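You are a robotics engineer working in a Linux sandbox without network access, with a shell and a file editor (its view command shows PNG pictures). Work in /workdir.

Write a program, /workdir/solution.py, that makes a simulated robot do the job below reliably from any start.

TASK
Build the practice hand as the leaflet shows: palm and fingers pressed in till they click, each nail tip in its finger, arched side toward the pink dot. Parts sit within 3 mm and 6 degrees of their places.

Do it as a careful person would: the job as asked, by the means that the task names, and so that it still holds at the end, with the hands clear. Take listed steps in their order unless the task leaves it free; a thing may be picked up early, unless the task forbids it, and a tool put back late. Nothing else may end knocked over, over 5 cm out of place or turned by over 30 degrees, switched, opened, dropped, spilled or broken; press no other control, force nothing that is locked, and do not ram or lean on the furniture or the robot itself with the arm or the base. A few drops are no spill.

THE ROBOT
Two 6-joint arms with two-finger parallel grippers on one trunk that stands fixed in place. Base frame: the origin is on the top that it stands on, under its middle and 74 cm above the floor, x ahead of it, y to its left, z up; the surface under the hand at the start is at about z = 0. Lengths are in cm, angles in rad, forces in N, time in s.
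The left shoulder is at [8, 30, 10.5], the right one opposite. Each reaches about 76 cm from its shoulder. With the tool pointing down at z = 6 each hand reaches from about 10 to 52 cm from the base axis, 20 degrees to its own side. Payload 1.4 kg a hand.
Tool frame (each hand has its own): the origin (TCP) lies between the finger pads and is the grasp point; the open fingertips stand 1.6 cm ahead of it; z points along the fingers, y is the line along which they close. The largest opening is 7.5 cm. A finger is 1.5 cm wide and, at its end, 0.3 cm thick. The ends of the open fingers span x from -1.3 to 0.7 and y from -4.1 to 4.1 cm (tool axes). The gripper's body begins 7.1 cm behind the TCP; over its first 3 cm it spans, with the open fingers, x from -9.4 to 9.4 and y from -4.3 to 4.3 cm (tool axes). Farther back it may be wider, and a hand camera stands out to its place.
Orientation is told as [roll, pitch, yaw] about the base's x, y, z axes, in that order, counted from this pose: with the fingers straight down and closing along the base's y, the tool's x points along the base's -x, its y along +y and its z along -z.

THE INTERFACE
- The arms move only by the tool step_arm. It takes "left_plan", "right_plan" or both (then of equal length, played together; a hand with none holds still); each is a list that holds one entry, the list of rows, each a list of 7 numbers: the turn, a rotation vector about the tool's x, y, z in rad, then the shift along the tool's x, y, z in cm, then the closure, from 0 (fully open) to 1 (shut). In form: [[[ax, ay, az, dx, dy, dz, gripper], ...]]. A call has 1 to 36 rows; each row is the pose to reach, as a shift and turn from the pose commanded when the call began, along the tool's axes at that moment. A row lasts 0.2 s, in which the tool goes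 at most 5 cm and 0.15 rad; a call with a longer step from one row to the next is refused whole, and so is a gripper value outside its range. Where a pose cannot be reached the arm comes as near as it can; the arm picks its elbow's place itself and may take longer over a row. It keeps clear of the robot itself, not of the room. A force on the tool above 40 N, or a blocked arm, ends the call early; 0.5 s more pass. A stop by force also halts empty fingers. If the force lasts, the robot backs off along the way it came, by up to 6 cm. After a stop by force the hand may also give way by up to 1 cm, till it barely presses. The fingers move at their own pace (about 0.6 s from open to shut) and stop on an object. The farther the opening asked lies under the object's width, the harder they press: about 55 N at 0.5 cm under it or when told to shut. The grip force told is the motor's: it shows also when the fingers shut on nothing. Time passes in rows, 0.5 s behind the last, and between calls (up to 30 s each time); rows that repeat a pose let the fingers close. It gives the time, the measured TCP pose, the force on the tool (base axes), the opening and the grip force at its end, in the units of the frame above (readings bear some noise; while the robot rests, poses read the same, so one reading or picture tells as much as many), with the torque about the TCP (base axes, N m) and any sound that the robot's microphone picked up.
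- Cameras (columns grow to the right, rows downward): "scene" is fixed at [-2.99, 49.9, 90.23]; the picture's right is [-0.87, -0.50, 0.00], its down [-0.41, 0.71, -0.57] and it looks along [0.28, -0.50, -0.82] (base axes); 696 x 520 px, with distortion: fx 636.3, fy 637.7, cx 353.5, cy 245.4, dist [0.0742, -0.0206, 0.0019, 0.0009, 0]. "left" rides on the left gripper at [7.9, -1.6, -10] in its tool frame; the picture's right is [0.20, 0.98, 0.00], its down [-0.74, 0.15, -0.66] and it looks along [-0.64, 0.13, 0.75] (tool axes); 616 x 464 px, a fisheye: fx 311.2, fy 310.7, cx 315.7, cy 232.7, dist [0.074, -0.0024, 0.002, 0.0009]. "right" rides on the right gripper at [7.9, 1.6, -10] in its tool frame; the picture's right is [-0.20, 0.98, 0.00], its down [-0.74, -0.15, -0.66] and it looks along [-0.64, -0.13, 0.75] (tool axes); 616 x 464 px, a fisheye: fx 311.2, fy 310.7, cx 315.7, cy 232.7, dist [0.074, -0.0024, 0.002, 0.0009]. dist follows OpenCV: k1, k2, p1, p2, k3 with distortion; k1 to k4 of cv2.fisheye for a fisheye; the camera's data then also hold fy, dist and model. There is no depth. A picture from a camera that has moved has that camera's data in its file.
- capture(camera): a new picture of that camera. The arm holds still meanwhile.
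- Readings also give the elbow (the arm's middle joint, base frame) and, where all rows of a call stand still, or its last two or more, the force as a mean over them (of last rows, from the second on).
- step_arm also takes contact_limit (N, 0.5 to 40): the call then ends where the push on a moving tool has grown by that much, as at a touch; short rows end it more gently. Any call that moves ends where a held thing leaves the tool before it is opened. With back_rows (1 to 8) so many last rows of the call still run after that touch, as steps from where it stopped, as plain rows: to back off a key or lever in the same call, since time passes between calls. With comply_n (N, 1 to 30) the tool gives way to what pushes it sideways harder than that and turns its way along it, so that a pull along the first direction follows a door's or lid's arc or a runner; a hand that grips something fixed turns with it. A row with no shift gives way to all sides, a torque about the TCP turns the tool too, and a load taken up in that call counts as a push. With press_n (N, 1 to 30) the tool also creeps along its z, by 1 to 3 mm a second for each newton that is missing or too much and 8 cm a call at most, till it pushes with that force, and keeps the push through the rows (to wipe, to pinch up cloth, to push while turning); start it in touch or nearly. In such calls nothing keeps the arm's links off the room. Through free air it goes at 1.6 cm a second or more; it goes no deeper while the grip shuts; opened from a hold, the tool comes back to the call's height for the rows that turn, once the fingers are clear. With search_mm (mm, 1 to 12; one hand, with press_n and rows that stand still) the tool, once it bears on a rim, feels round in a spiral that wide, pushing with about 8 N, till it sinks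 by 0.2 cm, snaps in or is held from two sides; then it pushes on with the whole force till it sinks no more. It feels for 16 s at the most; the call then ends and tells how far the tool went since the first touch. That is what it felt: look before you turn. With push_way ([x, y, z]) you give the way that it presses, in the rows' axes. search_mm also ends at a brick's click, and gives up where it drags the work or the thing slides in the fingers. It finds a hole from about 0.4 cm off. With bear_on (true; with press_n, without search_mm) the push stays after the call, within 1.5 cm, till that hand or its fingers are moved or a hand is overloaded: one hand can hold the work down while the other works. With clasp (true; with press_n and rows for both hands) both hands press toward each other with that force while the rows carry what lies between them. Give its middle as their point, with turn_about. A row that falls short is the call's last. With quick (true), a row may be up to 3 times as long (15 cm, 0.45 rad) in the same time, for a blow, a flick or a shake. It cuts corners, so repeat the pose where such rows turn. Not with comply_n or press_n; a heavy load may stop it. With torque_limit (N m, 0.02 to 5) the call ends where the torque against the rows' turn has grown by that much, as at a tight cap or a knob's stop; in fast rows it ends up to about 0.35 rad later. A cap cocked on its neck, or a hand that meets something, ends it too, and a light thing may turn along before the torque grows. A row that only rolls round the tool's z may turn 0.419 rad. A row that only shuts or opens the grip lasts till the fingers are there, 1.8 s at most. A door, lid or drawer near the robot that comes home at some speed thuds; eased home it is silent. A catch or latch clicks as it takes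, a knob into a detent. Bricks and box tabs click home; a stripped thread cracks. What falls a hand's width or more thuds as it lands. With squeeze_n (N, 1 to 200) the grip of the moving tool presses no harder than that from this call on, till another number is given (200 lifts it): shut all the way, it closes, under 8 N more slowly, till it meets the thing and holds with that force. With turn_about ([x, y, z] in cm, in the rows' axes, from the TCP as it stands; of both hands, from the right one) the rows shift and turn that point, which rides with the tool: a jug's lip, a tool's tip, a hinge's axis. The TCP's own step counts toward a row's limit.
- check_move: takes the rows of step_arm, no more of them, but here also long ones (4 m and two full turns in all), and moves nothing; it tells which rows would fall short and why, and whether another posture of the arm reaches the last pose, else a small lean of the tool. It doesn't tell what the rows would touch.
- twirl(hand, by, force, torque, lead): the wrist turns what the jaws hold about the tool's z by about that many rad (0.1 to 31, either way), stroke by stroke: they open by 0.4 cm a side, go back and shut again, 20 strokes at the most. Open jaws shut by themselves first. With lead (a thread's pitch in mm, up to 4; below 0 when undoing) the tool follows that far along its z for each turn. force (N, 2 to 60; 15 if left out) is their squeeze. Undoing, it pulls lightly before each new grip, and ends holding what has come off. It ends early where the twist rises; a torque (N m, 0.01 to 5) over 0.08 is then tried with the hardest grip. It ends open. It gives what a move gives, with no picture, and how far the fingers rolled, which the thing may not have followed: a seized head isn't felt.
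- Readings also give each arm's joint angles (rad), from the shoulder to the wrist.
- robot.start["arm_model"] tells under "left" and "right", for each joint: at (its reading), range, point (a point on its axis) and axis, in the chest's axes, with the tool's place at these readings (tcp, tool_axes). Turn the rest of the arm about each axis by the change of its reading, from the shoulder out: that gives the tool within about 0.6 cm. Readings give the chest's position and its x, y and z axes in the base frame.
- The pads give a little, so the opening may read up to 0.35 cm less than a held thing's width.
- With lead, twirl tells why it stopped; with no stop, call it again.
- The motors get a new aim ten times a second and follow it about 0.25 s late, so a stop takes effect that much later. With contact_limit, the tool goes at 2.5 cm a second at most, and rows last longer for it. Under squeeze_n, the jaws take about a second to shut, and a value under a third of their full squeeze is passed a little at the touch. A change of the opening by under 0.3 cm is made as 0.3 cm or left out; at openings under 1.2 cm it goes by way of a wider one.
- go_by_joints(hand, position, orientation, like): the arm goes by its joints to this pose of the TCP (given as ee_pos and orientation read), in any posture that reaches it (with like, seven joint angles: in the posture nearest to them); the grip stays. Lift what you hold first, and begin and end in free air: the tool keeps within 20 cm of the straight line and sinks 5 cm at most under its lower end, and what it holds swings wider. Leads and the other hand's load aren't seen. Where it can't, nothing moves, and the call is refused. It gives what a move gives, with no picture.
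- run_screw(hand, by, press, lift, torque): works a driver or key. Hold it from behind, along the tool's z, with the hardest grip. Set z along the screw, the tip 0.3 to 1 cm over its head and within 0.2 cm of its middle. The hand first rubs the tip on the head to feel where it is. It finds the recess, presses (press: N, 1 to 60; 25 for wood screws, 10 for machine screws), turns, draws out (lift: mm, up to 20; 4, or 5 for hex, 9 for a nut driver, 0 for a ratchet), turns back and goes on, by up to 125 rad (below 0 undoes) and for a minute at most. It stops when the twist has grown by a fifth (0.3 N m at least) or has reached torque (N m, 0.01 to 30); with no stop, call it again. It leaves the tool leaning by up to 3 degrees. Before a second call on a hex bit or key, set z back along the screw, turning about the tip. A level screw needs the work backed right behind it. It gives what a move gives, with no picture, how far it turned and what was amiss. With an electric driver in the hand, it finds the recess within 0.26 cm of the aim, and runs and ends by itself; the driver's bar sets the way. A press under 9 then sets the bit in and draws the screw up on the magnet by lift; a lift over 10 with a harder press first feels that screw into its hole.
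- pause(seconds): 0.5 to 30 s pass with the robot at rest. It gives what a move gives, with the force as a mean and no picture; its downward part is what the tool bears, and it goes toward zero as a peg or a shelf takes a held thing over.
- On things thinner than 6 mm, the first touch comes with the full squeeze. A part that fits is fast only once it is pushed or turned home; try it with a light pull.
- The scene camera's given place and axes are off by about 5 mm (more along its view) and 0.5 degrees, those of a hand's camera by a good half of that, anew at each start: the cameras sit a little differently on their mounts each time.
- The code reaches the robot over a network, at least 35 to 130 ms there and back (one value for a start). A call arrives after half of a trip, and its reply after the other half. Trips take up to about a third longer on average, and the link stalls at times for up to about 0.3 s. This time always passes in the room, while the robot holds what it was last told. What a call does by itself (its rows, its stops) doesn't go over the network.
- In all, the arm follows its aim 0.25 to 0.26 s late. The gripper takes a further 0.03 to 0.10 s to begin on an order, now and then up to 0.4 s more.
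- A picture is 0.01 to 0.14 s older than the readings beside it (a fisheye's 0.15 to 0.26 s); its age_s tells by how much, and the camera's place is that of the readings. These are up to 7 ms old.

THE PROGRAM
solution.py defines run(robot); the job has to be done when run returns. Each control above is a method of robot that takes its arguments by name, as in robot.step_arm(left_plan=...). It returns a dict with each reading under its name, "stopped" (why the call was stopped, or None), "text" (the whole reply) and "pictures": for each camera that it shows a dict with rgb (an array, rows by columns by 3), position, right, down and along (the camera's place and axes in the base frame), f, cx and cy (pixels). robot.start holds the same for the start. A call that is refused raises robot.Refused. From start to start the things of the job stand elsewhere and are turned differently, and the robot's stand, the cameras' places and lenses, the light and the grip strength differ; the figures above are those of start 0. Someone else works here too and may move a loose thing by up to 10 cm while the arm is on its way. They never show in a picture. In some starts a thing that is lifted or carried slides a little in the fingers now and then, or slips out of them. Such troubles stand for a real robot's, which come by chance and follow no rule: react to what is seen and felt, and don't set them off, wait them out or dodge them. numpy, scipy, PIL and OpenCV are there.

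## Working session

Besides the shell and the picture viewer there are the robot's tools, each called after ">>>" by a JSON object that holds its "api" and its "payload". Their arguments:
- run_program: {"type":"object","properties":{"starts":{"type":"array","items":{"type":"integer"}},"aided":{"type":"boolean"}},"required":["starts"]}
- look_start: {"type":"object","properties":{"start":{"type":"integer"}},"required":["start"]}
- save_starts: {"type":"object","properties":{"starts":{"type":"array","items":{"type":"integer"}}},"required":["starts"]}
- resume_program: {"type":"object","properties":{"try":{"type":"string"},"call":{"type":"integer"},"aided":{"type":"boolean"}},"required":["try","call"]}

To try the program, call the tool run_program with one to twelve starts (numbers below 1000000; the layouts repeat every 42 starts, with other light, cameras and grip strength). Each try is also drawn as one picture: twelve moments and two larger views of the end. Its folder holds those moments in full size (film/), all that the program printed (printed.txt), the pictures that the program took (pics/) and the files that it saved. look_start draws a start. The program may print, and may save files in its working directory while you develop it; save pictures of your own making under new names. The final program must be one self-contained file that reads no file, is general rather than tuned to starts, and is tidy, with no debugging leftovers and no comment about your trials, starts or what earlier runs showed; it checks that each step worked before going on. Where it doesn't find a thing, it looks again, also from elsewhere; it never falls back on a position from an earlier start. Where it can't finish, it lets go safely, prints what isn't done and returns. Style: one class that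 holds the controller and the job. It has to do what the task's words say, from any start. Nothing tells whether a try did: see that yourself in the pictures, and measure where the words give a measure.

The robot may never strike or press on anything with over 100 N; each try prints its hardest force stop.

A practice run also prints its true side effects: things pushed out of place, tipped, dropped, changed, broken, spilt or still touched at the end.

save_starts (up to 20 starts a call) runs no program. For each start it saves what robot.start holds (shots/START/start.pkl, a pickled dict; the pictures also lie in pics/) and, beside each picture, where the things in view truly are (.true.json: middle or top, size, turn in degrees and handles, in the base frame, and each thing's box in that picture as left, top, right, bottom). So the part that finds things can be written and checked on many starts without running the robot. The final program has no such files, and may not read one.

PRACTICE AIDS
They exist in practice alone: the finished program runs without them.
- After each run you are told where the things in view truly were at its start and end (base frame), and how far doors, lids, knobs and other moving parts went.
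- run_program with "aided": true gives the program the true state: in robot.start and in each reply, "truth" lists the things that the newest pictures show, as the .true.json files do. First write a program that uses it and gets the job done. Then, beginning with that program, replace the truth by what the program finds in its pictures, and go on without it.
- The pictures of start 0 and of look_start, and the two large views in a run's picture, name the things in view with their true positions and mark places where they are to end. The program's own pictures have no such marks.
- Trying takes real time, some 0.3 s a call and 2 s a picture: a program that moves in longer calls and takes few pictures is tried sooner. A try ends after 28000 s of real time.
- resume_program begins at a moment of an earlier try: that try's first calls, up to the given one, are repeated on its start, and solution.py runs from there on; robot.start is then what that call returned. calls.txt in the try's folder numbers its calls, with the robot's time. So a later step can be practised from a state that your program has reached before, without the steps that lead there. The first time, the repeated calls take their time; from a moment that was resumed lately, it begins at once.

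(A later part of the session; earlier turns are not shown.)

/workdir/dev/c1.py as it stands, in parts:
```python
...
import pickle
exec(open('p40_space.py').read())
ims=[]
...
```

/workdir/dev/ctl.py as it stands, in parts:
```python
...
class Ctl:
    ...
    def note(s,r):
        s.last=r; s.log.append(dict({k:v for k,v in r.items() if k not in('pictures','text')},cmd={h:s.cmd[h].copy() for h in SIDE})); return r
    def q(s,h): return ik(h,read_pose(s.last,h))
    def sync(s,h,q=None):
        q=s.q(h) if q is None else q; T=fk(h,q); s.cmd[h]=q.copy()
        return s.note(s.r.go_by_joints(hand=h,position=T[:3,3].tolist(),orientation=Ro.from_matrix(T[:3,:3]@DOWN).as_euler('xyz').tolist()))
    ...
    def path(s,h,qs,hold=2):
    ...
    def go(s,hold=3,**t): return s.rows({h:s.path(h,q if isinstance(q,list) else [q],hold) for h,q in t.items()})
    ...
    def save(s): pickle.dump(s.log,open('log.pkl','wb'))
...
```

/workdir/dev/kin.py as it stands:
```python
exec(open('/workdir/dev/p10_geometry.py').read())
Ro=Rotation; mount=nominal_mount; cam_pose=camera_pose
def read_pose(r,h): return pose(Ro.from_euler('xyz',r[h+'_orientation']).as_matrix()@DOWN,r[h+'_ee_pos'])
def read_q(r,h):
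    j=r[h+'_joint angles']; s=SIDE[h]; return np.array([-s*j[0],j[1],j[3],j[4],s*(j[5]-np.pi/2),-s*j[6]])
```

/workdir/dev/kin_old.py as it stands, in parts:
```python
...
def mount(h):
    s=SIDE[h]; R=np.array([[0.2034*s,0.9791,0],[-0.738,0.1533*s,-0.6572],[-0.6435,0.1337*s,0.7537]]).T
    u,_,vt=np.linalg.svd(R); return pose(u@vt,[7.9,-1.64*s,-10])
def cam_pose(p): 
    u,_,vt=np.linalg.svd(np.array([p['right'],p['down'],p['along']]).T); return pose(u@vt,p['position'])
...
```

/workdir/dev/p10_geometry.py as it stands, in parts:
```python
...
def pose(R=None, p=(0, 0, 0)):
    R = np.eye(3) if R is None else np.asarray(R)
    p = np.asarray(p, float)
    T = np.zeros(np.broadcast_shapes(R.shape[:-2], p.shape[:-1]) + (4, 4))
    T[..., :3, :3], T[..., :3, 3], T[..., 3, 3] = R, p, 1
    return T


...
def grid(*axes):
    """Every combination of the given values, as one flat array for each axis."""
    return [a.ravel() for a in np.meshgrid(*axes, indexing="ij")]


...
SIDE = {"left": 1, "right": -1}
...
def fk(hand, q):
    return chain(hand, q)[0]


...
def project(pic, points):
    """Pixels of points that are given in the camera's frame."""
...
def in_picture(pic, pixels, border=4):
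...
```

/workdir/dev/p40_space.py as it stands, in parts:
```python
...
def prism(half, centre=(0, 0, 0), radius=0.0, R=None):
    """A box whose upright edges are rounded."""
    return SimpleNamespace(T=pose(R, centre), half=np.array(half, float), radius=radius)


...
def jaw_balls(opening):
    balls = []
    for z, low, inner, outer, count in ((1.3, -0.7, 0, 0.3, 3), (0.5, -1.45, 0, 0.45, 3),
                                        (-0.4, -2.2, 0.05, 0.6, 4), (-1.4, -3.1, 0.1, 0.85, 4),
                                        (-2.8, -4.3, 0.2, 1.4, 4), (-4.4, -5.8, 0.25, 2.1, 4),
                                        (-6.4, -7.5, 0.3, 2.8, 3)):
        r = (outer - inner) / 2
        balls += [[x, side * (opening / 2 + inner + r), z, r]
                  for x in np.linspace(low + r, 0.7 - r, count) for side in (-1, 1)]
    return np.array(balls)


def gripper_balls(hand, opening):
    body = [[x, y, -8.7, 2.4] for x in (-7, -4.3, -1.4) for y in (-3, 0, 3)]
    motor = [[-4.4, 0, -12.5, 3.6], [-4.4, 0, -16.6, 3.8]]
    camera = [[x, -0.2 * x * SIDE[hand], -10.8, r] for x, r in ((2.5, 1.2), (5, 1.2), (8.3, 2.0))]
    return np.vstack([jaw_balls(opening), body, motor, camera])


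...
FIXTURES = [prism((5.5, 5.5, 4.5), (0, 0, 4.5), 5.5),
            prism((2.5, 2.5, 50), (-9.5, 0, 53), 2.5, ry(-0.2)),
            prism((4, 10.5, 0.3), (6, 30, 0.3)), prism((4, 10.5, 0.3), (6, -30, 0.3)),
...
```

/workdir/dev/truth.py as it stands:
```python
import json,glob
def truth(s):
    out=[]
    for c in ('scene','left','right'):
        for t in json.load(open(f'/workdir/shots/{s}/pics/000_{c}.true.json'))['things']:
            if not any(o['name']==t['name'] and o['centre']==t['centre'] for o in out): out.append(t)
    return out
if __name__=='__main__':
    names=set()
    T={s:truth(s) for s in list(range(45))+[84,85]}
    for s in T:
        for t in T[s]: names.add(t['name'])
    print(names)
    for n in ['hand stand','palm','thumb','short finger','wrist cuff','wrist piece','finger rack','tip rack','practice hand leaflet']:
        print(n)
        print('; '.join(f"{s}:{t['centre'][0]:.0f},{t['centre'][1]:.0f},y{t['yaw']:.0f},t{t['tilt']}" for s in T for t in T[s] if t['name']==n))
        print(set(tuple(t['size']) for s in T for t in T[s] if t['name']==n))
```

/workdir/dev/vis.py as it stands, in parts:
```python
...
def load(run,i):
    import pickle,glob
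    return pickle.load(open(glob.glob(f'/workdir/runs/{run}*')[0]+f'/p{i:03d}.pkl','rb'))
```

View /workdir/out/a.png

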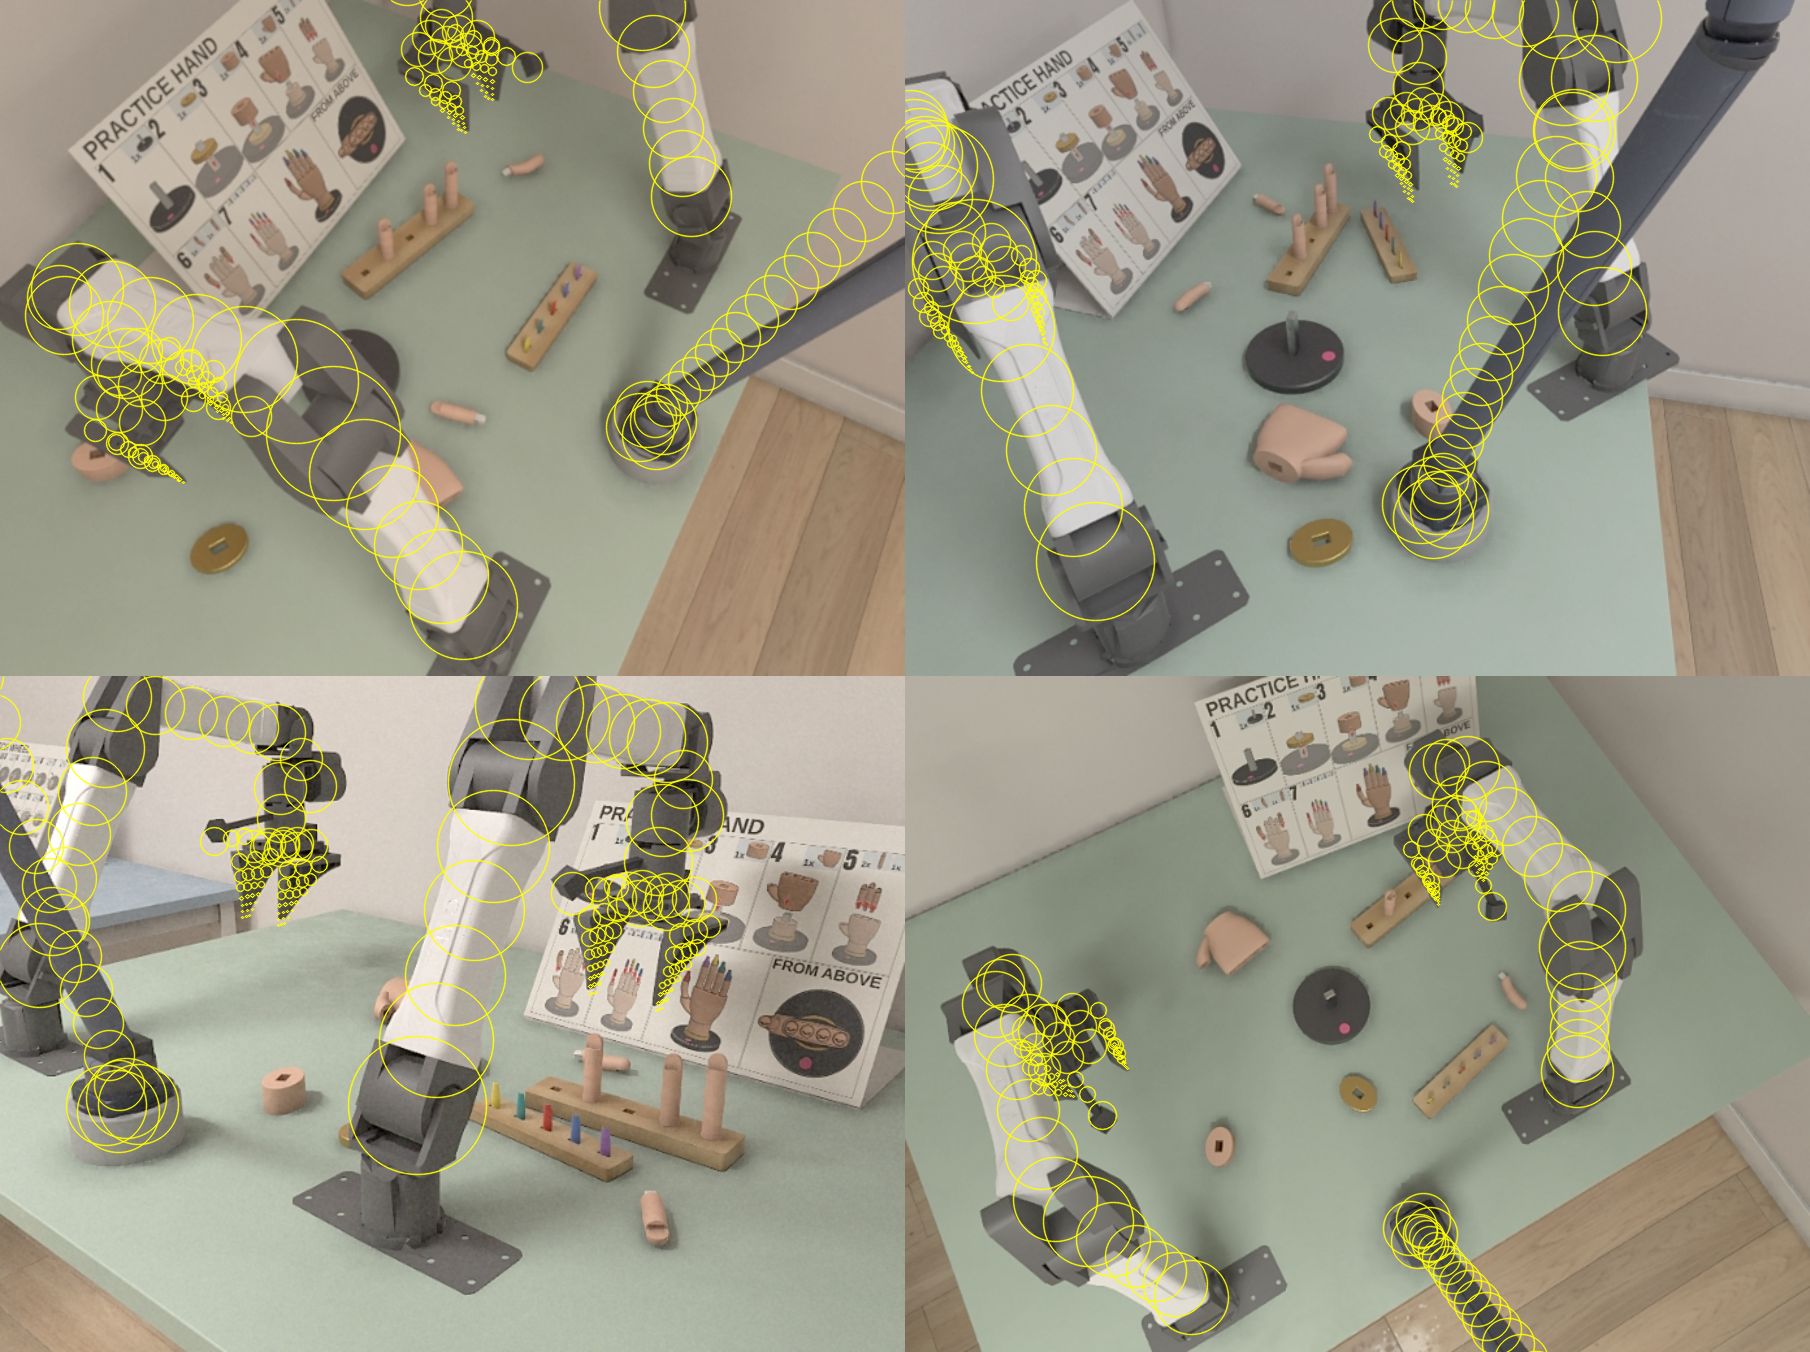

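```bash
cd /workdir/dev; python - <<'EOF'
s=open('p40_space.py').read()
s=s.replace("prism((2.5, 2.5, 50), (-9.5, 0, 53), 2.5, ry(-0.2))","prism((2.5, 2.5, 50), (-15, 0, 53), 2.5, ry(-0.31))")
s=s.replace("camera = [[x, -0.2 * x * SIDE[hand], -10.8, r] for x, r in ((2.5, 1.2), (5, 1.2), (8.3, 2.0))]","camera = [[x, -0.2 * x * SIDE[hand], z, r] for x, z, r in ((1, -14, 1.5), (4.5, -12.7, 1.5), (8.2, -10.9, 2))]")
s=s.replace("(-6.4, -7.5, 0.3, 2.8, 3))","(-6.4, -8.8, 0.3, 2.8, 4))")
open('p40_space.py','w').write(s)
EOF
cat > col.py <<'EOF'
from vis import *
from truth import truth
import pickle
np.set_printoptions(precision=2,suppress=True,linewidth=200)
def chroma(rgb):
    L=np.log(rgb+4.0); return np.stack([L[...,0]-L[...,1],(L[...,0]+L[...,1])/2-L[...,2],L[...,1]],-1)
rows={}
for s in range(45):
    d=pickle.load(open(f'../shots/{s}/start.pkl','rb')); tr=truth(s)
    for cam in('scene','left','right'):
        p=d['pictures'][cam]; C=cam_pose(p); im=cv2.GaussianBlur(p['rgb'].astype(np.float32),(0,0),1.0); ch=chroma(im)
        x,y=grid(np.arange(5,55,1.),np.arange(-45,55,1.)); uv=project(p,app(inv(C),np.c_[x,y,0*x])); ok=in_picture(p,uv); uv=uv[ok].astype(int); v=ch[uv[:,1],uv[:,0]]
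        v=v[v[:,2]>np.percentile(v[:,2],90)-0.45]; v=v[v[:,0]<np.percentile(v[:,0],60)]; tab=np.median(v,0); rows.setdefault(('table',cam=='scene'),[]).append(tab)
        if cam!='scene':
            uv=project(p,app(inv(mount(cam)),np.array([[x,y,-7] for x in(0.5,) for y in np.arange(-3,3,.1)]))).astype(int); rows.setdefault(('jaw',False),[]).append(np.median(ch[uv[:,1],uv[:,0]],0)-tab)
        for t in tr:
            b=t['box'] if False else None
            T=pose(rz(np.radians(t['yaw'])),t['centre'])
            P={'palm':[0,0,1.5],'wrist piece':[1.8,0,1.5],'wrist cuff':[2,0,.5],'finger rack':[-2.1,-1,.9],'hand stand':[0,-4.4,-2.4]}.get(t['name'],[0,0,0.6] if 'nail' in t['name'] and cam!='scene' else None)
            if P is None: continue
            uv=project(p,app(inv(C)@T,P))
            if cam=='scene' and in_picture(p,uv): rows.setdefault((t['name'],True),[]).append(ch[int(uv[1]),int(uv[0])]-tab)
for k,v in rows.items():
    v=np.array(v); print(k,len(v),'med',np.median(v,0),'p25',np.percentile(v,25,0),'p75',np.percentile(v,75,0),'min',v.min(0),'max',v.max(0))
print(np.array(rows['wrist piece',True])[:,:3].T)
print(np.array(rows['wrist cuff',True])[:,:3].T)
print(np.array(rows['finger rack',True])[:,:3].T)
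EOF
python col.py
```

```text
('table', True) 45 med [-0.09  0.09  4.8 ] p25 [-0.12  0.05  4.74] p75 [-0.07  0.13  4.88] min [-0.16 -0.    4.55] max [-0.03  0.2   5.07]
('wrist cuff', True) 44 med [ 0.38  0.8  -0.45] p25 [ 0.13  0.18 -0.6 ] p75 [ 0.4   0.84 -0.35] min [-0.   -0.07 -2.07] max [0.43 0.91 0.54]
('wrist piece', True) 44 med [ 0.4   0.29 -0.09] p25 [ 0.3   0.2  -0.24] p75 [0.42 0.3  0.  ] min [ 0.   -0.06 -0.52] max [0.45 0.37 0.54]
('palm', True) 45 med [ 0.4   0.29 -0.08] p25 [ 0.34  0.21 -0.27] p75 [0.43 0.31 0.08] min [ 0.11 -0.06 -1.27] max [0.45 0.34 0.54]
('finger rack', True) 45 med [ 0.35  0.44 -0.3 ] p25 [ 0.34  0.42 -0.34] p75 [ 0.38  0.45 -0.22] min [ 0.08 -0.04 -0.62] max [ 0.43  0.57 -0.1 ]
('hand stand', True) 26 med [ 0.44  0.01 -1.06] p25 [ 0.14 -0.04 -1.22] p75 [ 0.75  0.04 -0.72] min [ 0.11 -0.06 -1.41] max [1.18 0.05 0.51]
('table', False) 90 med [-0.1   0.09  4.84] p25 [-0.12  0.07  4.76] p75 [-0.08  0.13  4.89] min [-0.18 -0.01  4.59] max [0.03 0.24 5.05]
('jaw', False) 90 med [ 0.13 -0.01 -0.95] p25 [ 0.12 -0.01 -1.03] p75 [ 0.13 -0.   -0.86] min [ 0.01 -0.04 -1.68] max [ 0.15  0.04 -0.13]
[[ 0.42  0.37  0.42  0.42  0.4   0.39  0.38  0.11  0.45  0.4   0.42  0.38  0.45  0.12  0.41  0.41  0.38  0.42  0.43  0.42  0.06  0.39  0.07  0.41  0.41  0.42  0.09  0.    0.12  0.39  0.4   0.03
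   0.41  0.38  0.36  0.41  0.45  0.12  0.41  0.07  0.37  0.4   0.09  0.42]
 [ 0.31  0.24  0.31  0.3   0.28  0.28  0.26 -0.03  0.37  0.3   0.29  0.32  0.34 -0.05  0.31  0.3   0.27  0.29  0.3   0.3   0.04  0.25  0.03  0.3   0.31  0.31  0.05  0.01 -0.06  0.28  0.3   0.01
   0.29  0.27  0.27  0.29  0.35 -0.06  0.3   0.05  0.26  0.31  0.07  0.3 ]
 [-0.07 -0.24 -0.13 -0.24 -0.07  0.1   0.09 -0.28 -0.44  0.1  -0.05 -0.52 -0.5   0.38 -0.06  0.02  0.01 -0.05 -0.19 -0.03 -0.09 -0.37  0.09 -0.1  -0.21 -0.3  -0.12  0.07  0.38 -0.24 -0.05 -0.3
  -0.13  0.17 -0.05  0.   -0.43  0.54 -0.14 -0.31 -0.07 -0.25 -0.31 -0.1 ]]
[[ 0.41  0.12  0.11  0.4   0.12  0.1   0.4   0.37  0.42  0.41  0.14  0.38  0.11  0.12  0.41  0.25  0.39  0.4   0.43  0.01  0.33  0.36  0.4   0.13  0.4   0.4   0.03  0.41  0.4   0.42  0.27  0.37
   0.43  0.32  0.28 -0.    0.41  0.39  0.41  0.25  0.4   0.41  0.03  0.39]
 [ 0.91 -0.05 -0.07  0.84 -0.05  0.23  0.82  0.86  0.84  0.9   0.05  0.77 -0.07 -0.05  0.84  0.41  0.85  0.82  0.83  0.01  0.65  0.71  0.78 -0.05  0.84  0.91  0.02  0.85  0.83  0.83  0.42  0.72
   0.91  0.6   0.44 -0.01  0.85  0.9   0.84  0.43  0.82  0.88 -0.01  0.81]
 [-0.72  0.33  0.54 -0.54  0.31 -0.37 -0.45 -0.59 -0.48 -0.5  -2.07 -0.51 -1.06  0.54 -0.53 -0.43 -0.42 -0.39 -0.42 -0.11 -0.43 -0.45 -0.24  0.42 -0.42 -0.47 -0.14 -0.51 -0.33 -0.45 -1.09 -0.52
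  -0.66 -0.48 -1.09 -0.09 -0.74 -0.36 -0.66 -0.21 -0.63 -0.69 -1.16 -0.4 ]]
[[ 0.38  0.35  0.34  0.35  0.36  0.36  0.35  0.37  0.36  0.35  0.39  0.33  0.34  0.34  0.34  0.38  0.4   0.34  0.36  0.37  0.08  0.36  0.13  0.34  0.34  0.34  0.42  0.42  0.35  0.33  0.35  0.43
   0.39  0.36  0.34  0.41  0.4   0.36  0.35  0.42  0.33  0.37  0.34  0.42  0.35]
 [ 0.51  0.43  0.41  0.44  0.44  0.44  0.41  0.45  0.45  0.44  0.43  0.38  0.42  0.42  0.43  0.48  0.5   0.43  0.44  0.46  0.05  0.44 -0.04  0.43  0.44  0.42  0.36  0.54  0.44  0.42  0.43  0.57
   0.41  0.45  0.42  0.54  0.51  0.45  0.46  0.41  0.42  0.44  0.45  0.35  0.43]
 [-0.38 -0.3  -0.15 -0.27 -0.32 -0.28 -0.2  -0.3  -0.33 -0.19 -0.33 -0.38 -0.27 -0.27 -0.11 -0.32 -0.55 -0.24 -0.39 -0.31 -0.23 -0.3  -0.62 -0.13 -0.31 -0.19 -0.19 -0.47 -0.33 -0.14 -0.1  -0.61
  -0.47 -0.29 -0.12 -0.43 -0.43 -0.36 -0.26 -0.32 -0.22 -0.34 -0.24 -0.31 -0.16]]
```

```bash
cd /workdir; cat > solution.py <<'EOF'
import sys; sys.path.insert(0,'/workdir/dev')
from ctl import *
def run(robot):
    c=Ctl(robot); rng=np.random.default_rng(1)
    for h in SIDE: c.sync(h)
    base={'right':ik('right',pose(rx(0.6)@rz(np.pi/2)@DOWN,[32,-14,22])),'left':ik('left',pose(rz(-0.6)@ry(-0.15)@DOWN,[33,18,13]))}
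    print(base)
    c.go(**base,hold=8)
    out=[]
    def rec(tag): out.append(dict(tag=tag,t=c.last['time'],q={h:c.q(h) for h in SIDE},cmd={h:c.cmd[h].copy() for h in SIDE},j={h:read_q(c.last,h) for h in SIDE}))
    for amp,n in((0.05,1),(0.05,3),(0.05,8),(-0.05,3),(0.03,2)):
        for k in range(7):
            d=rng.normal(0,0.003,6); g={h:base[h]+d for h in SIDE}
            a=amp*np.array([1,-1,-1,1,1,1])
            c.rows({h:[g[h]+a*0.5,g[h]+a,g[h]+a,g[h]+a]+[g[h]+a*(1-(i+1)/n) for i in range(n)]+[g[h]]*3 for h in SIDE}); rec(f'A {amp} {n}')
            c.note(robot.pause(seconds=1)); rec(f'P {amp} {n}')
    # pulses
    for sgn in(1,-1):
      for amp in (0.6,0.9,1.2,1.6,2.0):
        for k in range(3):
            mid={h:c.q(h) for h in SIDE} if k==0 and amp==0.6 and sgn==1 else mid
            a=sgn*amp*np.array([7,15,10,15,10,10])*1e-3
            now={h:c.q(h) for h in SIDE}
            c.rows({h:[now[h]]*2+[now[h]+a]+[now[h]]*4 for h in SIDE}); rec(f'U {sgn*amp}')
    # decaying oscillation
    for k in range(10):
        d=rng.normal(0,0.003,6); g={h:base[h]+d for h in SIDE}; f=np.array([7,15,10,15,10,10])*1e-3
        amps=np.linspace(3.5,0.5,8) if k<5 else np.linspace(2.5,0.7,14)
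        c.rows({h:[g[h]+f*a*(-1)**i for i,a in enumerate(amps) for _ in range(2)]+[g[h]]*3 for h in SIDE}); rec(f'O {len(amps)}')
    # slow ramp, fine
    for sgn in(1,-1):
        for k in range(25):
            g={h:c.cmd[h]+sgn*0.002 for h in SIDE}; c.rows({h:[g[h]]*2 for h in SIDE}); rec(f'R {sgn}')
    pickle.dump(out,open('out.pkl','wb')); c.save()
EOF
```

```text
(no output)
```

>>> {"api": "run_program", "payload": {"starts": [4,29], "aided": true}}

```text
start 4: the program crashed; ended at 211 s after 104 calls; force stops 0; side effects: none; picture: runs/009_start4/film.png
truly, at the start (base frame, cm): wrist cuff middle [34.9, 40.8, 0.5], turned -5.0 degrees; wrist piece middle [24.4, 16.1, 1.5], turned 47.0 degrees; yellow nail tip middle [29.8, -15.7, 2.2], turned -98.0 degrees; purple nail tip middle [27.8, -29.1, 2.2], turned -98.0 degrees; teal nail tip middle [29.3, -19.1, 2.2], turned -98.0 degrees; blue nail tip middle [28.3, -25.8, 2.2], turned -98.0 degrees; red nail tip middle [28.8, -22.4, 2.2], turned -98.0 degrees; palm middle [44.0, 24.1, 1.7], turned -141.0 degrees; long finger middle [41.4, -24.7, 5.3], turned -84.0 degrees; medium finger middle [40.1, -12.2, 4.8], turned -84.0 degrees; medium finger middle [41.0, -20.5, 4.8], turned -84.0 degrees; short finger middle [49.5, -14.5, 0.9], turned 128.0 degrees; thumb middle [24.2, 4.2, 0.9], turned -119.0 degrees; finger rack middle [40.6, -16.4, 0.9], turned -84.0 degrees; tip rack middle [28.8, -22.4, 0.7], turned -98.0 degrees; practice hand leaflet middle [65.9, -28.4, 13.3], turned -89.0 degrees
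truly, at the end (base frame, cm): wrist cuff middle [34.9, 40.8, 0.5], turned -5.0 degrees; wrist piece middle [24.4, 16.1, 1.5], turned 47.0 degrees; yellow nail tip middle [29.8, -15.7, 2.2], turned -98.0 degrees; purple nail tip middle [27.8, -29.1, 2.2], turned -98.0 degrees; teal nail tip middle [29.3, -19.1, 2.2], turned -98.0 degrees; blue nail tip middle [28.3, -25.8, 2.2], turned -98.0 degrees; red nail tip middle [28.8, -22.4, 2.2], turned -98.0 degrees; palm middle [44.0, 24.1, 1.7], turned -141.0 degrees; long finger middle [41.4, -24.7, 5.3], turned -84.0 degrees; medium finger middle [40.1, -12.2, 4.8], turned -84.0 degrees; medium finger middle [41.0, -20.5, 4.8], turned -84.0 degrees; short finger middle [49.5, -14.5, 0.9], turned 128.0 degrees; thumb middle [24.2, 4.2, 0.9], turned -119.0 degrees; hand stand middle [36.0, 5.0, 3.8], turned -90.0 degrees; finger rack middle [40.6, -16.4, 0.9], turned -84.0 degrees; tip rack middle [28.8, -22.4, 0.7], turned -98.0 degrees
{'right': array([ 0.37523913,  0.01487065,  1.45278881,  1.42826501,  0.55313187,
       -1.12550258]), 'left': array([-0.42897003,  0.11688532,  1.66631917,  1.21054469, -0.02543672,
        0.16914611])}
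Traceback (most recent call last):
  File "solution.py", line 29, in run
    c.rows({h:[g[h]+f*a*(-1)**i for i,a in enumerate(amps) for _ in range(2)]+[g[h]]*3 for h in SIDE}); rec(f'O {len(amps)}')
    ~~~~~~^^^^^^^^^^^^^^^^^^^^^^^^^^^^^^^^^^^^^^^^^^^^^^^^^^^^^^^^^^^^^^^^^^^^^^^^^^^^^^^^^^^^^^^^^^^^
  File "/workdir/dev/ctl.py", line 21, in rows
    r=s.note(s.r.step_arm(**plan,**kw))
             ~~~~~~~~~~~~^^^^^^^^^^^^^
Refused: row 3 steps farther than a row can; nothing moved

start 29: the program crashed; ended at 217 s after 104 calls; force stops 0; side effects: none; picture: runs/009_start29/film.png
truly, at the start (base frame, cm): wrist cuff middle [57.4, 27.7, 0.5], turned -34.0 degrees; wrist piece middle [36.1, 19.3, 1.5], turned -143.0 degrees; yellow nail tip middle [28.0, -9.0, 2.2], turned -121.0 degrees; teal nail tip middle [26.3, -12.0, 2.2], turned -121.0 degrees; palm middle [32.5, 36.7, 1.7], turned -119.0 degrees; long finger middle [37.8, -27.0, 5.3], turned -92.0 degrees; medium finger middle [38.3, -14.5, 4.8], turned -92.0 degrees; medium finger middle [38.0, -22.8, 4.8], turned -92.0 degrees; short finger middle [47.7, -14.4, 0.9], turned -42.0 degrees; thumb middle [23.9, 2.7, 0.9], turned 18.0 degrees; finger rack middle [38.1, -18.7, 0.9], turned -92.0 degrees; tip rack middle [24.6, -14.9, 0.7], turned -121.0 degrees; hand stand middle [36.0, 5.0, 3.8], turned -90.0 degrees; practice hand leaflet middle [67.3, -27.4, 13.3], turned -97.0 degrees
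truly, at the end (base frame, cm): wrist cuff middle [57.4, 27.7, 0.5], turned -34.0 degrees; wrist piece middle [36.1, 19.3, 1.5], turned -143.0 degrees; yellow nail tip middle [28.0, -9.0, 2.2], turned -121.0 degrees; teal nail tip middle [26.3, -12.0, 2.2], turned -121.0 degrees; blue nail tip middle [22.9, -17.8, 2.2], turned -121.0 degrees; red nail tip middle [24.6, -14.9, 2.2], turned -121.0 degrees; palm middle [32.5, 36.7, 1.7], turned -119.0 degrees; medium finger middle [38.3, -14.5, 4.8], turned -92.0 degrees; medium finger middle [38.0, -22.8, 4.8], turned -92.0 degrees; short finger middle [47.7, -14.4, 0.9], turned -42.0 degrees; thumb middle [23.9, 2.7, 0.9], turned 18.0 degrees; hand stand middle [36.0, 5.0, 3.8], turned -90.0 degrees; tip rack middle [24.6, -14.9, 0.7], turned -121.0 degrees; finger rack middle [38.1, -18.7, 0.9], turned -92.0 degrees; practice hand leaflet middle [67.3, -27.4, 13.3], turned -97.0 degrees
{'right': array([ 0.37523913,  0.01487065,  1.45278881,  1.42826501,  0.55313187,
       -1.12550258]), 'left': array([-0.42897003,  0.11688532,  1.66631917,  1.21054469, -0.02543672,
        0.16914611])}
Traceback (most recent call last):
  File "solution.py", line 29, in run
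    c.rows({h:[g[h]+f*a*(-1)**i for i,a in enumerate(amps) for _ in range(2)]+[g[h]]*3 for h in SIDE}); rec(f'O {len(amps)}')
    ~~~~~~^^^^^^^^^^^^^^^^^^^^^^^^^^^^^^^^^^^^^^^^^^^^^^^^^^^^^^^^^^^^^^^^^^^^^^^^^^^^^^^^^^^^^^^^^^^^
  File "/workdir/dev/ctl.py", line 21, in rows
    r=s.note(s.r.step_arm(**plan,**kw))
             ~~~~~~~~~~~~^^^^^^^^^^^^^
Refused: row 3 steps farther than a row can; nothing moved
```

```bash
cd /workdir; python - <<'EOF'
s=open('solution.py').read()
s=s.replace("j={h:read_q(c.last,h) for h in SIDE}))","j={h:read_q(c.last,h) for h in SIDE})); pickle.dump(out,open('out.pkl','wb'))")
s=s.replace("np.linspace(3.5,0.5,8) if k<5 else np.linspace(2.5,0.7,14)","np.linspace(2.5,0.6,7) if k<5 else np.linspace(2.0,0.7,14)").replace("f=np.array([7,15,10,15,10,10])*1e-3","f=np.array([7,-15,10,15,10,10])*1e-3")
open('solution.py','w').write(s)
EOF
```

```text
(no output)
```

>>> {"api": "run_program", "payload": {"starts": [4,29], "aided": true}}

```text
start 4: the program ran to its end; ended at 313 s after 163 calls; force stops 0; side effects: none; picture: runs/010_start4/film.png
truly, at the start (base frame, cm): wrist cuff middle [34.9, 40.8, 0.5], turned -5.0 degrees; wrist piece middle [24.4, 16.1, 1.5], turned 47.0 degrees; yellow nail tip middle [29.8, -15.7, 2.2], turned -98.0 degrees; purple nail tip middle [27.8, -29.1, 2.2], turned -98.0 degrees; teal nail tip middle [29.3, -19.1, 2.2], turned -98.0 degrees; blue nail tip middle [28.3, -25.8, 2.2], turned -98.0 degrees; red nail tip middle [28.8, -22.4, 2.2], turned -98.0 degrees; palm middle [44.0, 24.1, 1.7], turned -141.0 degrees; long finger middle [41.4, -24.7, 5.3], turned -84.0 degrees; medium finger middle [40.1, -12.2, 4.8], turned -84.0 degrees; medium finger middle [41.0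, -20.5, 4.8], turned -84.0 degrees; short finger middle [49.5, -14.5, 0.9], turned 128.0 degrees; thumb middle [24.2, 4.2, 0.9], turned -119.0 degrees; finger rack middle [40.6, -16.4, 0.9], turned -84.0 degrees; tip rack middle [28.8, -22.4, 0.7], turned -98.0 degrees; practice hand leaflet middle [65.9, -28.4, 13.3], turned -89.0 degrees
truly, at the end (base frame, cm): wrist cuff middle [34.9, 40.8, 0.5], turned -5.0 degrees; wrist piece middle [24.4, 16.1, 1.5], turned 47.0 degrees; yellow nail tip middle [29.8, -15.7, 2.2], turned -98.0 degrees; purple nail tip middle [27.8, -29.1, 2.2], turned -98.0 degrees; teal nail tip middle [29.3, -19.1, 2.2], turned -98.0 degrees; blue nail tip middle [28.3, -25.8, 2.2], turned -98.0 degrees; red nail tip middle [28.8, -22.4, 2.2], turned -98.0 degrees; palm middle [44.0, 24.1, 1.7], turned -141.0 degrees; long finger middle [41.4, -24.7, 5.3], turned -84.0 degrees; medium finger middle [40.1, -12.2, 4.8], turned -84.0 degrees; medium finger middle [41.0, -20.5, 4.8], turned -84.0 degrees; short finger middle [49.5, -14.5, 0.9], turned 128.0 degrees; thumb middle [24.2, 4.2, 0.9], turned -119.0 degrees; hand stand middle [36.0, 5.0, 3.8], turned -90.0 degrees; finger rack middle [40.6, -16.4, 0.9], turned -84.0 degrees; tip rack middle [28.8, -22.4, 0.7], turned -98.0 degrees
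{'right': array([ 0.37523913,  0.01487065,  1.45278881,  1.42826501,  0.55313187,
       -1.12550258]), 'left': array([-0.42897003,  0.11688532,  1.66631917,  1.21054469, -0.02543672,
        0.16914611])}

start 29: the program ran to its end; ended at 322 s after 163 calls; force stops 0; side effects: none; picture: runs/010_start29/film.png
truly, at the start (base frame, cm): wrist cuff middle [57.4, 27.7, 0.5], turned -34.0 degrees; wrist piece middle [36.1, 19.3, 1.5], turned -143.0 degrees; yellow nail tip middle [28.0, -9.0, 2.2], turned -121.0 degrees; teal nail tip middle [26.3, -12.0, 2.2], turned -121.0 degrees; palm middle [32.5, 36.7, 1.7], turned -119.0 degrees; long finger middle [37.8, -27.0, 5.3], turned -92.0 degrees; medium finger middle [38.3, -14.5, 4.8], turned -92.0 degrees; medium finger middle [38.0, -22.8, 4.8], turned -92.0 degrees; short finger middle [47.7, -14.4, 0.9], turned -42.0 degrees; thumb middle [23.9, 2.7, 0.9], turned 18.0 degrees; finger rack middle [38.1, -18.7, 0.9], turned -92.0 degrees; tip rack middle [24.6, -14.9, 0.7], turned -121.0 degrees; hand stand middle [36.0, 5.0, 3.8], turned -90.0 degrees; practice hand leaflet middle [67.3, -27.4, 13.3], turned -97.0 degrees
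truly, at the end (base frame, cm): wrist cuff middle [57.4, 27.7, 0.5], turned -34.0 degrees; wrist piece middle [36.1, 19.3, 1.5], turned -143.0 degrees; yellow nail tip middle [28.0, -9.0, 2.2], turned -121.0 degrees; purple nail tip middle [21.1, -20.8, 2.2], turned -121.0 degrees; teal nail tip middle [26.3, -12.0, 2.2], turned -121.0 degrees; blue nail tip middle [22.9, -17.8, 2.2], turned -121.0 degrees; red nail tip middle [24.6, -14.9, 2.2], turned -121.0 degrees; palm middle [32.5, 36.7, 1.7], turned -119.0 degrees; medium finger middle [38.3, -14.5, 4.8], turned -92.0 degrees; medium finger middle [38.0, -22.8, 4.8], turned -92.0 degrees; short finger middle [47.7, -14.4, 0.9], turned -42.0 degrees; thumb middle [23.9, 2.7, 0.9], turned 18.0 degrees; hand stand middle [36.0, 5.0, 3.8], turned -90.0 degrees; tip rack middle [24.6, -14.9, 0.7], turned -121.0 degrees; finger rack middle [38.1, -18.7, 0.9], turned -92.0 degrees; practice hand leaflet middle [67.3, -27.4, 13.3], turned -97.0 degrees
{'right': array([ 0.37523913,  0.01487065,  1.45278881,  1.42826501,  0.55313187,
       -1.12550258]), 'left': array([-0.42897003,  0.11688532,  1.66631917,  1.21054469, -0.02543672,
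        0.16914611])}
```

```bash
cd /workdir/dev; cat > f1.py <<'EOF'
from kin import *
import pickle,itertools
np.set_printoptions(precision=1,suppress=True,linewidth=220)
for run in('010_start4','010_start29'):
  O=pickle.load(open(f'../runs/{run}/out.pkl','rb'))
  for h in SIDE:
    print(run,h)
    for tag in dict.fromkeys(o['tag'] for o in O):
        X=[(i,o) for i,o in enumerate(O) if o['tag']==tag]
        if tag[0] in 'PO':
            E=np.array([o['q'][h]-o['cmd'][h] for i,o in X])*1e3; D=np.array([fk(h,o['q'][h])[:3,3]-fk(h,o['cmd'][h])[:3,3] for i,o in X])*10
            late=np.array([fk(h,o['q'][h])[:3,3]-fk(h,O[i-1]['q'][h])[:3,3] for i,o in X])*10
            print(' ',tag.ljust(10),'mean',E.mean(0),'sd',E.std(0),'mm sd',D.std(0),'late',abs(late).mean(0) if tag[0]=='P' else '')
        if tag[0]=='U' and run=='010_start4' and h=='right':
            print(' ',tag,*[(o['q'][h]-O[i-1]['q'][h])*1e3 for i,o in X])
        if tag[0]=='R' and run=='010_start4' and h=='right':
            print(np.array([o['q'][h]-o['cmd'][h] for i,o in X]).T*1e3)
EOF
python f1.py
```

```text
010_start4 left
  P 0.05 1   mean [  2.8 -11.4 -10.3  14.3   8.5   7.9] sd [ 5.5  4.8 12.3  9.9  2.2  3.9] mm sd [1.4 1.2 2.3] late [0.1 0.1 0.1]
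  P 0.05 3   mean [  4.2 -10.8  -9.1   9.8   9.3   6. ] sd [3.8 3.  5.5 4.4 3.4 3.8] mm sd [1.  1.1 0.8] late [0.1 0.1 0.2]
  P 0.05 8   mean [  3.8 -14.5  -9.2   9.9  10.5   6.6] sd [2.6 2.4 3.3 1.8 2.3 1.5] mm sd [0.6 0.6 0.3] late [0.1 0.1 0.2]
  P -0.05 3  mean [-6.3 16.7 12.1 -7.  -7.1 -8.5] sd [1.9 3.9 3.7 2.8 1.  2.3] mm sd [0.5 0.7 0.9] late [0.1 0.1 0.2]
  P 0.03 2   mean [  2.5 -11.2  -5.5   7.4  10.    5.2] sd [3.1 3.8 4.1 1.4 2.7 4.5] mm sd [0.8 0.9 0.8] late [0.1 0.  0.1]
  O 7        mean [ 1.1  1.5  3.5  4.2 -0.1  1.3] sd [2.  6.  3.7 1.6 0.2 2. ] mm sd [1.2 0.9 1.1] late 
  O 14       mean [ 0.3  3.6  2.4 -2.4  0.6 -2.1] sd [2.  2.2 2.3 3.2 1.3 1.9] mm sd [0.9 0.8 0.5] late 
010_start4 right
  P 0.05 1   mean [  4.9  -2.9 -17.1  14.6  12.5   8.6] sd [3.6 3.1 4.5 3.7 2.2 4.3] mm sd [1.2 0.9 0.3] late [0.  0.1 0.1]
  P 0.05 3   mean [  6.1  -8.3 -12.3  11.9  13.3   8.7] sd [3.  4.6 6.1 4.6 2.5 1. ] mm sd [0.7 0.7 0.3] late [0.  0.1 0.1]
  P 0.05 8   mean [  5.4 -11.2  -9.    9.3  13.5   7. ] sd [2.8 3.1 3.  2.1 2.  4. ] mm sd [0.6 0.9 0.4] late [0.2 0.1 0.2]
  P -0.05 3  mean [ -7.2  13.4  14.5  -8.6 -15.6  -7.5] sd [2.9 4.6 3.7 1.9 1.6 2.6] mm sd [1.4 0.5 0.4] late [0.  0.1 0.2]
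  P 0.03 2   mean [  7.4 -10.6 -11.5  11.3  13.1   8.2] sd [3.4 3.2 4.4 5.2 1.9 4.7] mm sd [0.7 1.  0.8] late [0.1 0.1 0.1]
  U 0.6 [ 2.4  0.9 -1.9  2.9  0.8 -0.7] [-0.5 -0.5  0.5  0.3  0.1 -0.6] [-0.5  0.3 -0.3  0.3  0.1 -0.5]
  U 0.9 [ 0.4  0.3 -1.   3.5 -1.1  0.5] [-1.8  0.5 -0.3  3.3  1.5 -0.9] [-0.3 -0.5  1.8 -1.1  0.1 -0.4]
  U 1.2 [ 0.2 -1.   0.8 -0.6 -1.4  2.2] [ 0.1  0.9 -0.5  2.  -0.1  0.4] [ 1.8  3.7 -2.1  4.5  0.4 -0.1]
  U 1.6 [ 2.3  7.  -0.9  5.2 -0.7  1. ] [-1.5  4.9  1.1  3.7  1.   1.2] [ 0.2  0.5  0.1  3.8 -0.3  0.4]
  U 2.0 [ 1.2  7.6  0.7  5.8 -1.2  3. ] [ 0.4 11.5 -1.5 11.1  0.1  3.2] [-1.6 12.2  1.2  9.7  0.2  1.6]
  U -0.6 [-0.7  1.5 -1.4  1.7 -0.2  0.3] [ 1.5 -1.7  2.  -1.6  0.5  0.1] [ 0.1  1.8 -2.   2.4  0.7 -2.8]
  U -0.9 [ 0.6 -0.5  0.2 -0.  -0.1  0.7] [ 0.9 -0.2  0.2  0.1  0.  -0.1] [-0.5  0.3 -0.3  0.3  0.1 -0.5]
  U -1.2 [-0.6 -2.1  2.2 -2.4 -1.   1.5] [-0.5  0.2 -1.1 -0.9 -0.8  0.5] [-1.6  0.3 -0.3  0.  -0.2 -1.3]
  U -1.6 [-0.4 -1.7  2.1 -3.6  0.5 -1.4] [-0.4 -0.9  0.2 -3.  -0.8 -1. ] [ 1.4  0.3  0.1 -5.1 -0.   0.1]
  U -2.0 [-0.  -6.3 -0.8 -6.3 -0.9 -1.8] [ 0.8 -0.3 -0.7 -3.3 -2.2 -2.1] [-1.3 -7.1 -1.3 -0.7 -2.2 -3.1]
  O 7        mean [-1.6  0.1  1.8  4.5 -0.8 -0.4] sd [3.5 5.  4.1 1.9 1.3 4.5] mm sd [1.4 0.8 0.7] late 
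  O 14       mean [ 1.3  1.3  4.  -2.3 -1.4  1.6] sd [2.4 3.6 6.7 3.  0.8 4.2] mm sd [1.  0.7 0.8] late 
[[ -0.5  -2.   -3.5  -3.9  -4.3  -6.5  -4.2  -6.2  -7.2  -2.4  -4.2  -3.1  -5.4  -6.1  -7.3  -4.9  -7.   -8.5  -8.1  -6.   -5.2  -6.6  -7.2  -7.5  -6.7]
 [  3.6   1.1   0.3  -2.2  -3.1  -5.6  -7.7 -10.8 -10.  -11.2  -6.5  -8.2 -12.  -10.8  -5.8  -8.4  -8.1  -5.7  -8.8 -10.6 -10.1  -9.7 -10.3  -7.6 -10.2]
 [ -8.1  -9.3 -12.  -13.  -13.1  -9.2 -10.7 -10.7 -15.  -14.9 -17.6 -15.9 -11.7 -13.7  -9.7 -10.9 -14.5 -15.3  -8.2  -7.3  -9.6  -2.7  -5.9  -7.5  -7.1]
 [ -2.7  -5.4  -0.8  -3.7  -5.   -7.2  -8.8 -10.7  -6.5 -10.4  -2.3  -3.9  -8.1  -8.   -6.2  -8.4  -8.2  -2.2  -4.7  -7.3  -8.5 -10.1  -8.9  -5.5  -7.8]
 [ -4.6  -6.8  -7.   -9.2 -11.9 -14.  -15.5 -17.1 -14.1 -17.4 -17.9 -20.1 -18.5 -14.6 -14.5 -17.3 -12.2 -14.2 -15.5 -17.9 -14.5 -16.5 -16.8 -13.7 -13.6]
 [ -3.5  -4.9  -9.4 -10.7 -12.5 -10.   -4.7  -5.5  -8.6   0.3  -2.4  -4.1  -1.8  -3.3  -7.5  -7.5  -7.4  -9.2  -8.8  -6.9  -6.2  -4.2  -6.9  -5.7  -7.2]]
[[ -3.7  -2.5  -0.5   0.1   0.2   2.5   2.5   4.    6.    7.9   1.9   5.5   6.4   7.2   6.4   8.    4.7   6.1   6.4   7.3   7.9   9.6   8.    4.4   6.8]
 [ -8.3  -6.8  -3.9  -0.5   0.5   1.2   3.1   6.1   8.2  10.1  11.4  11.7  13.8  15.8  17.6  15.   15.8  16.2  18.9  15.9  19.2  18.8  22.4  14.6  15.5]
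 [ -5.   -2.7  -1.7  -1.6   1.5   4.4   6.    6.9   8.4   9.5  12.6  14.5  14.1  12.9  14.8  15.9  15.4  16.5  12.9  15.5   7.   11.1   8.3  11.1  11. ]
 [ -6.7  -4.6  -1.1   2.    2.8   2.9   5.3   8.1  10.5  12.8  13.4   6.1   7.7  10.   11.1   8.9   9.5  10.   12.1   9.   11.7   5.4  11.    9.3   9.7]
 [-13.8 -10.8  -8.5  -8.4  -4.6  -3.6  -1.6   0.3   2.3   3.6   8.    8.1  10.6  10.6  13.2  11.4  12.3  11.   12.   13.5  13.6  11.8  11.6  15.2  15.2]
 [ -1.9  -0.7  -1.1   1.5   3.8   7.4   9.4   8.9  10.9  11.6   5.2  10.2  10.    9.3   5.3   6.3   2.4   2.9   6.    4.6   4.2   8.1   7.8   1.9   4.3]]
010_start29 left
  P 0.05 1   mean [  1.5 -10.8  -9.1  10.2  10.1   9.5] sd [2.  2.3 2.3 0.7 2.1 2.8] mm sd [0.5 0.3 0.7] late [0.1 0.  0.1]
  P 0.05 3   mean [  3.6 -12.3  -9.9  11.1  10.3  10.8] sd [1.9 2.9 3.5 3.1 2.4 2.9] mm sd [0.3 0.4 0.3] late [0.1 0.  0.1]
  P 0.05 8   mean [  3.9 -12.7 -11.5  10.8  11.2   7.9] sd [1.1 2.2 3.2 2.3 1.9 1.5] mm sd [0.4 0.3 0.3] late [0.1 0.  0.2]
  P -0.05 3  mean [ -4.2  14.   16.4  -9.3 -10.5 -10.7] sd [1.7 1.3 1.8 1.5 2.8 1.7] mm sd [0.3 0.2 0.3] late [0.1 0.  0.2]
  P 0.03 2   mean [  4.6 -11.8  -9.2  10.6  11.    8.6] sd [1.1 1.8 2.3 2.5 1.4 1.7] mm sd [0.2 0.2 0.9] late [0.1 0.1 0.1]
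  O 7        mean [-1.   2.8  1.8  2.2  0.6 -2. ] sd [1.  1.2 2.2 1.6 0.9 1.3] mm sd [0.3 0.2 0.3] late 
  O 14       mean [-0.5  2.7  0.9 -0.1  0.2 -0.1] sd [1.1 1.5 2.9 1.6 2.3 1.3] mm sd [0.5 0.2 0.5] late 
010_start29 right
  P 0.05 1   mean [ 2.8 -8.2 -9.2  9.5 11.3 10.7] sd [2.9 3.4 5.8 2.6 2.5 3.5] mm sd [0.6 0.7 0.8] late [0.  0.1 0.1]
  P 0.05 3   mean [  4.  -11.3  -9.    9.   12.5  10.9] sd [2.3 2.5 1.4 1.6 2.7 2.9] mm sd [0.6 0.6 0.5] late [0.  0.  0.2]
  P 0.05 8   mean [  3.5 -12.4 -11.5  11.1  14.1   7.5] sd [1.  1.9 2.4 1.3 2.3 1.2] mm sd [0.6 0.3 0.4] late [0.  0.1 0.2]
  P -0.05 3  mean [ -4.3  14.4  14.7  -7.6 -15.  -11.8] sd [1.3 2.6 3.2 3.8 1.3 2.7] mm sd [0.3 0.3 0.6] late [0.  0.1 0.3]
  P 0.03 2   mean [  3.8 -13.1  -9.   10.1  11.2   9.1] sd [2.8 2.4 3.  3.2 2.8 3.8] mm sd [0.3 0.7 0.3] late [0.  0.  0.2]
  O 7        mean [ 0.6  2.   1.2 -0.7 -3.5  3.5] sd [1.4 1.3 2.1 2.3 1.3 2.6] mm sd [0.5 0.5 0.6] late 
  O 14       mean [ 0.7  3.   2.2 -1.  -3.   3.8] sd [1.6 1.4 2.4 1.9 1.8 1.6] mm sd [0.6 0.7 0.5] late 
```

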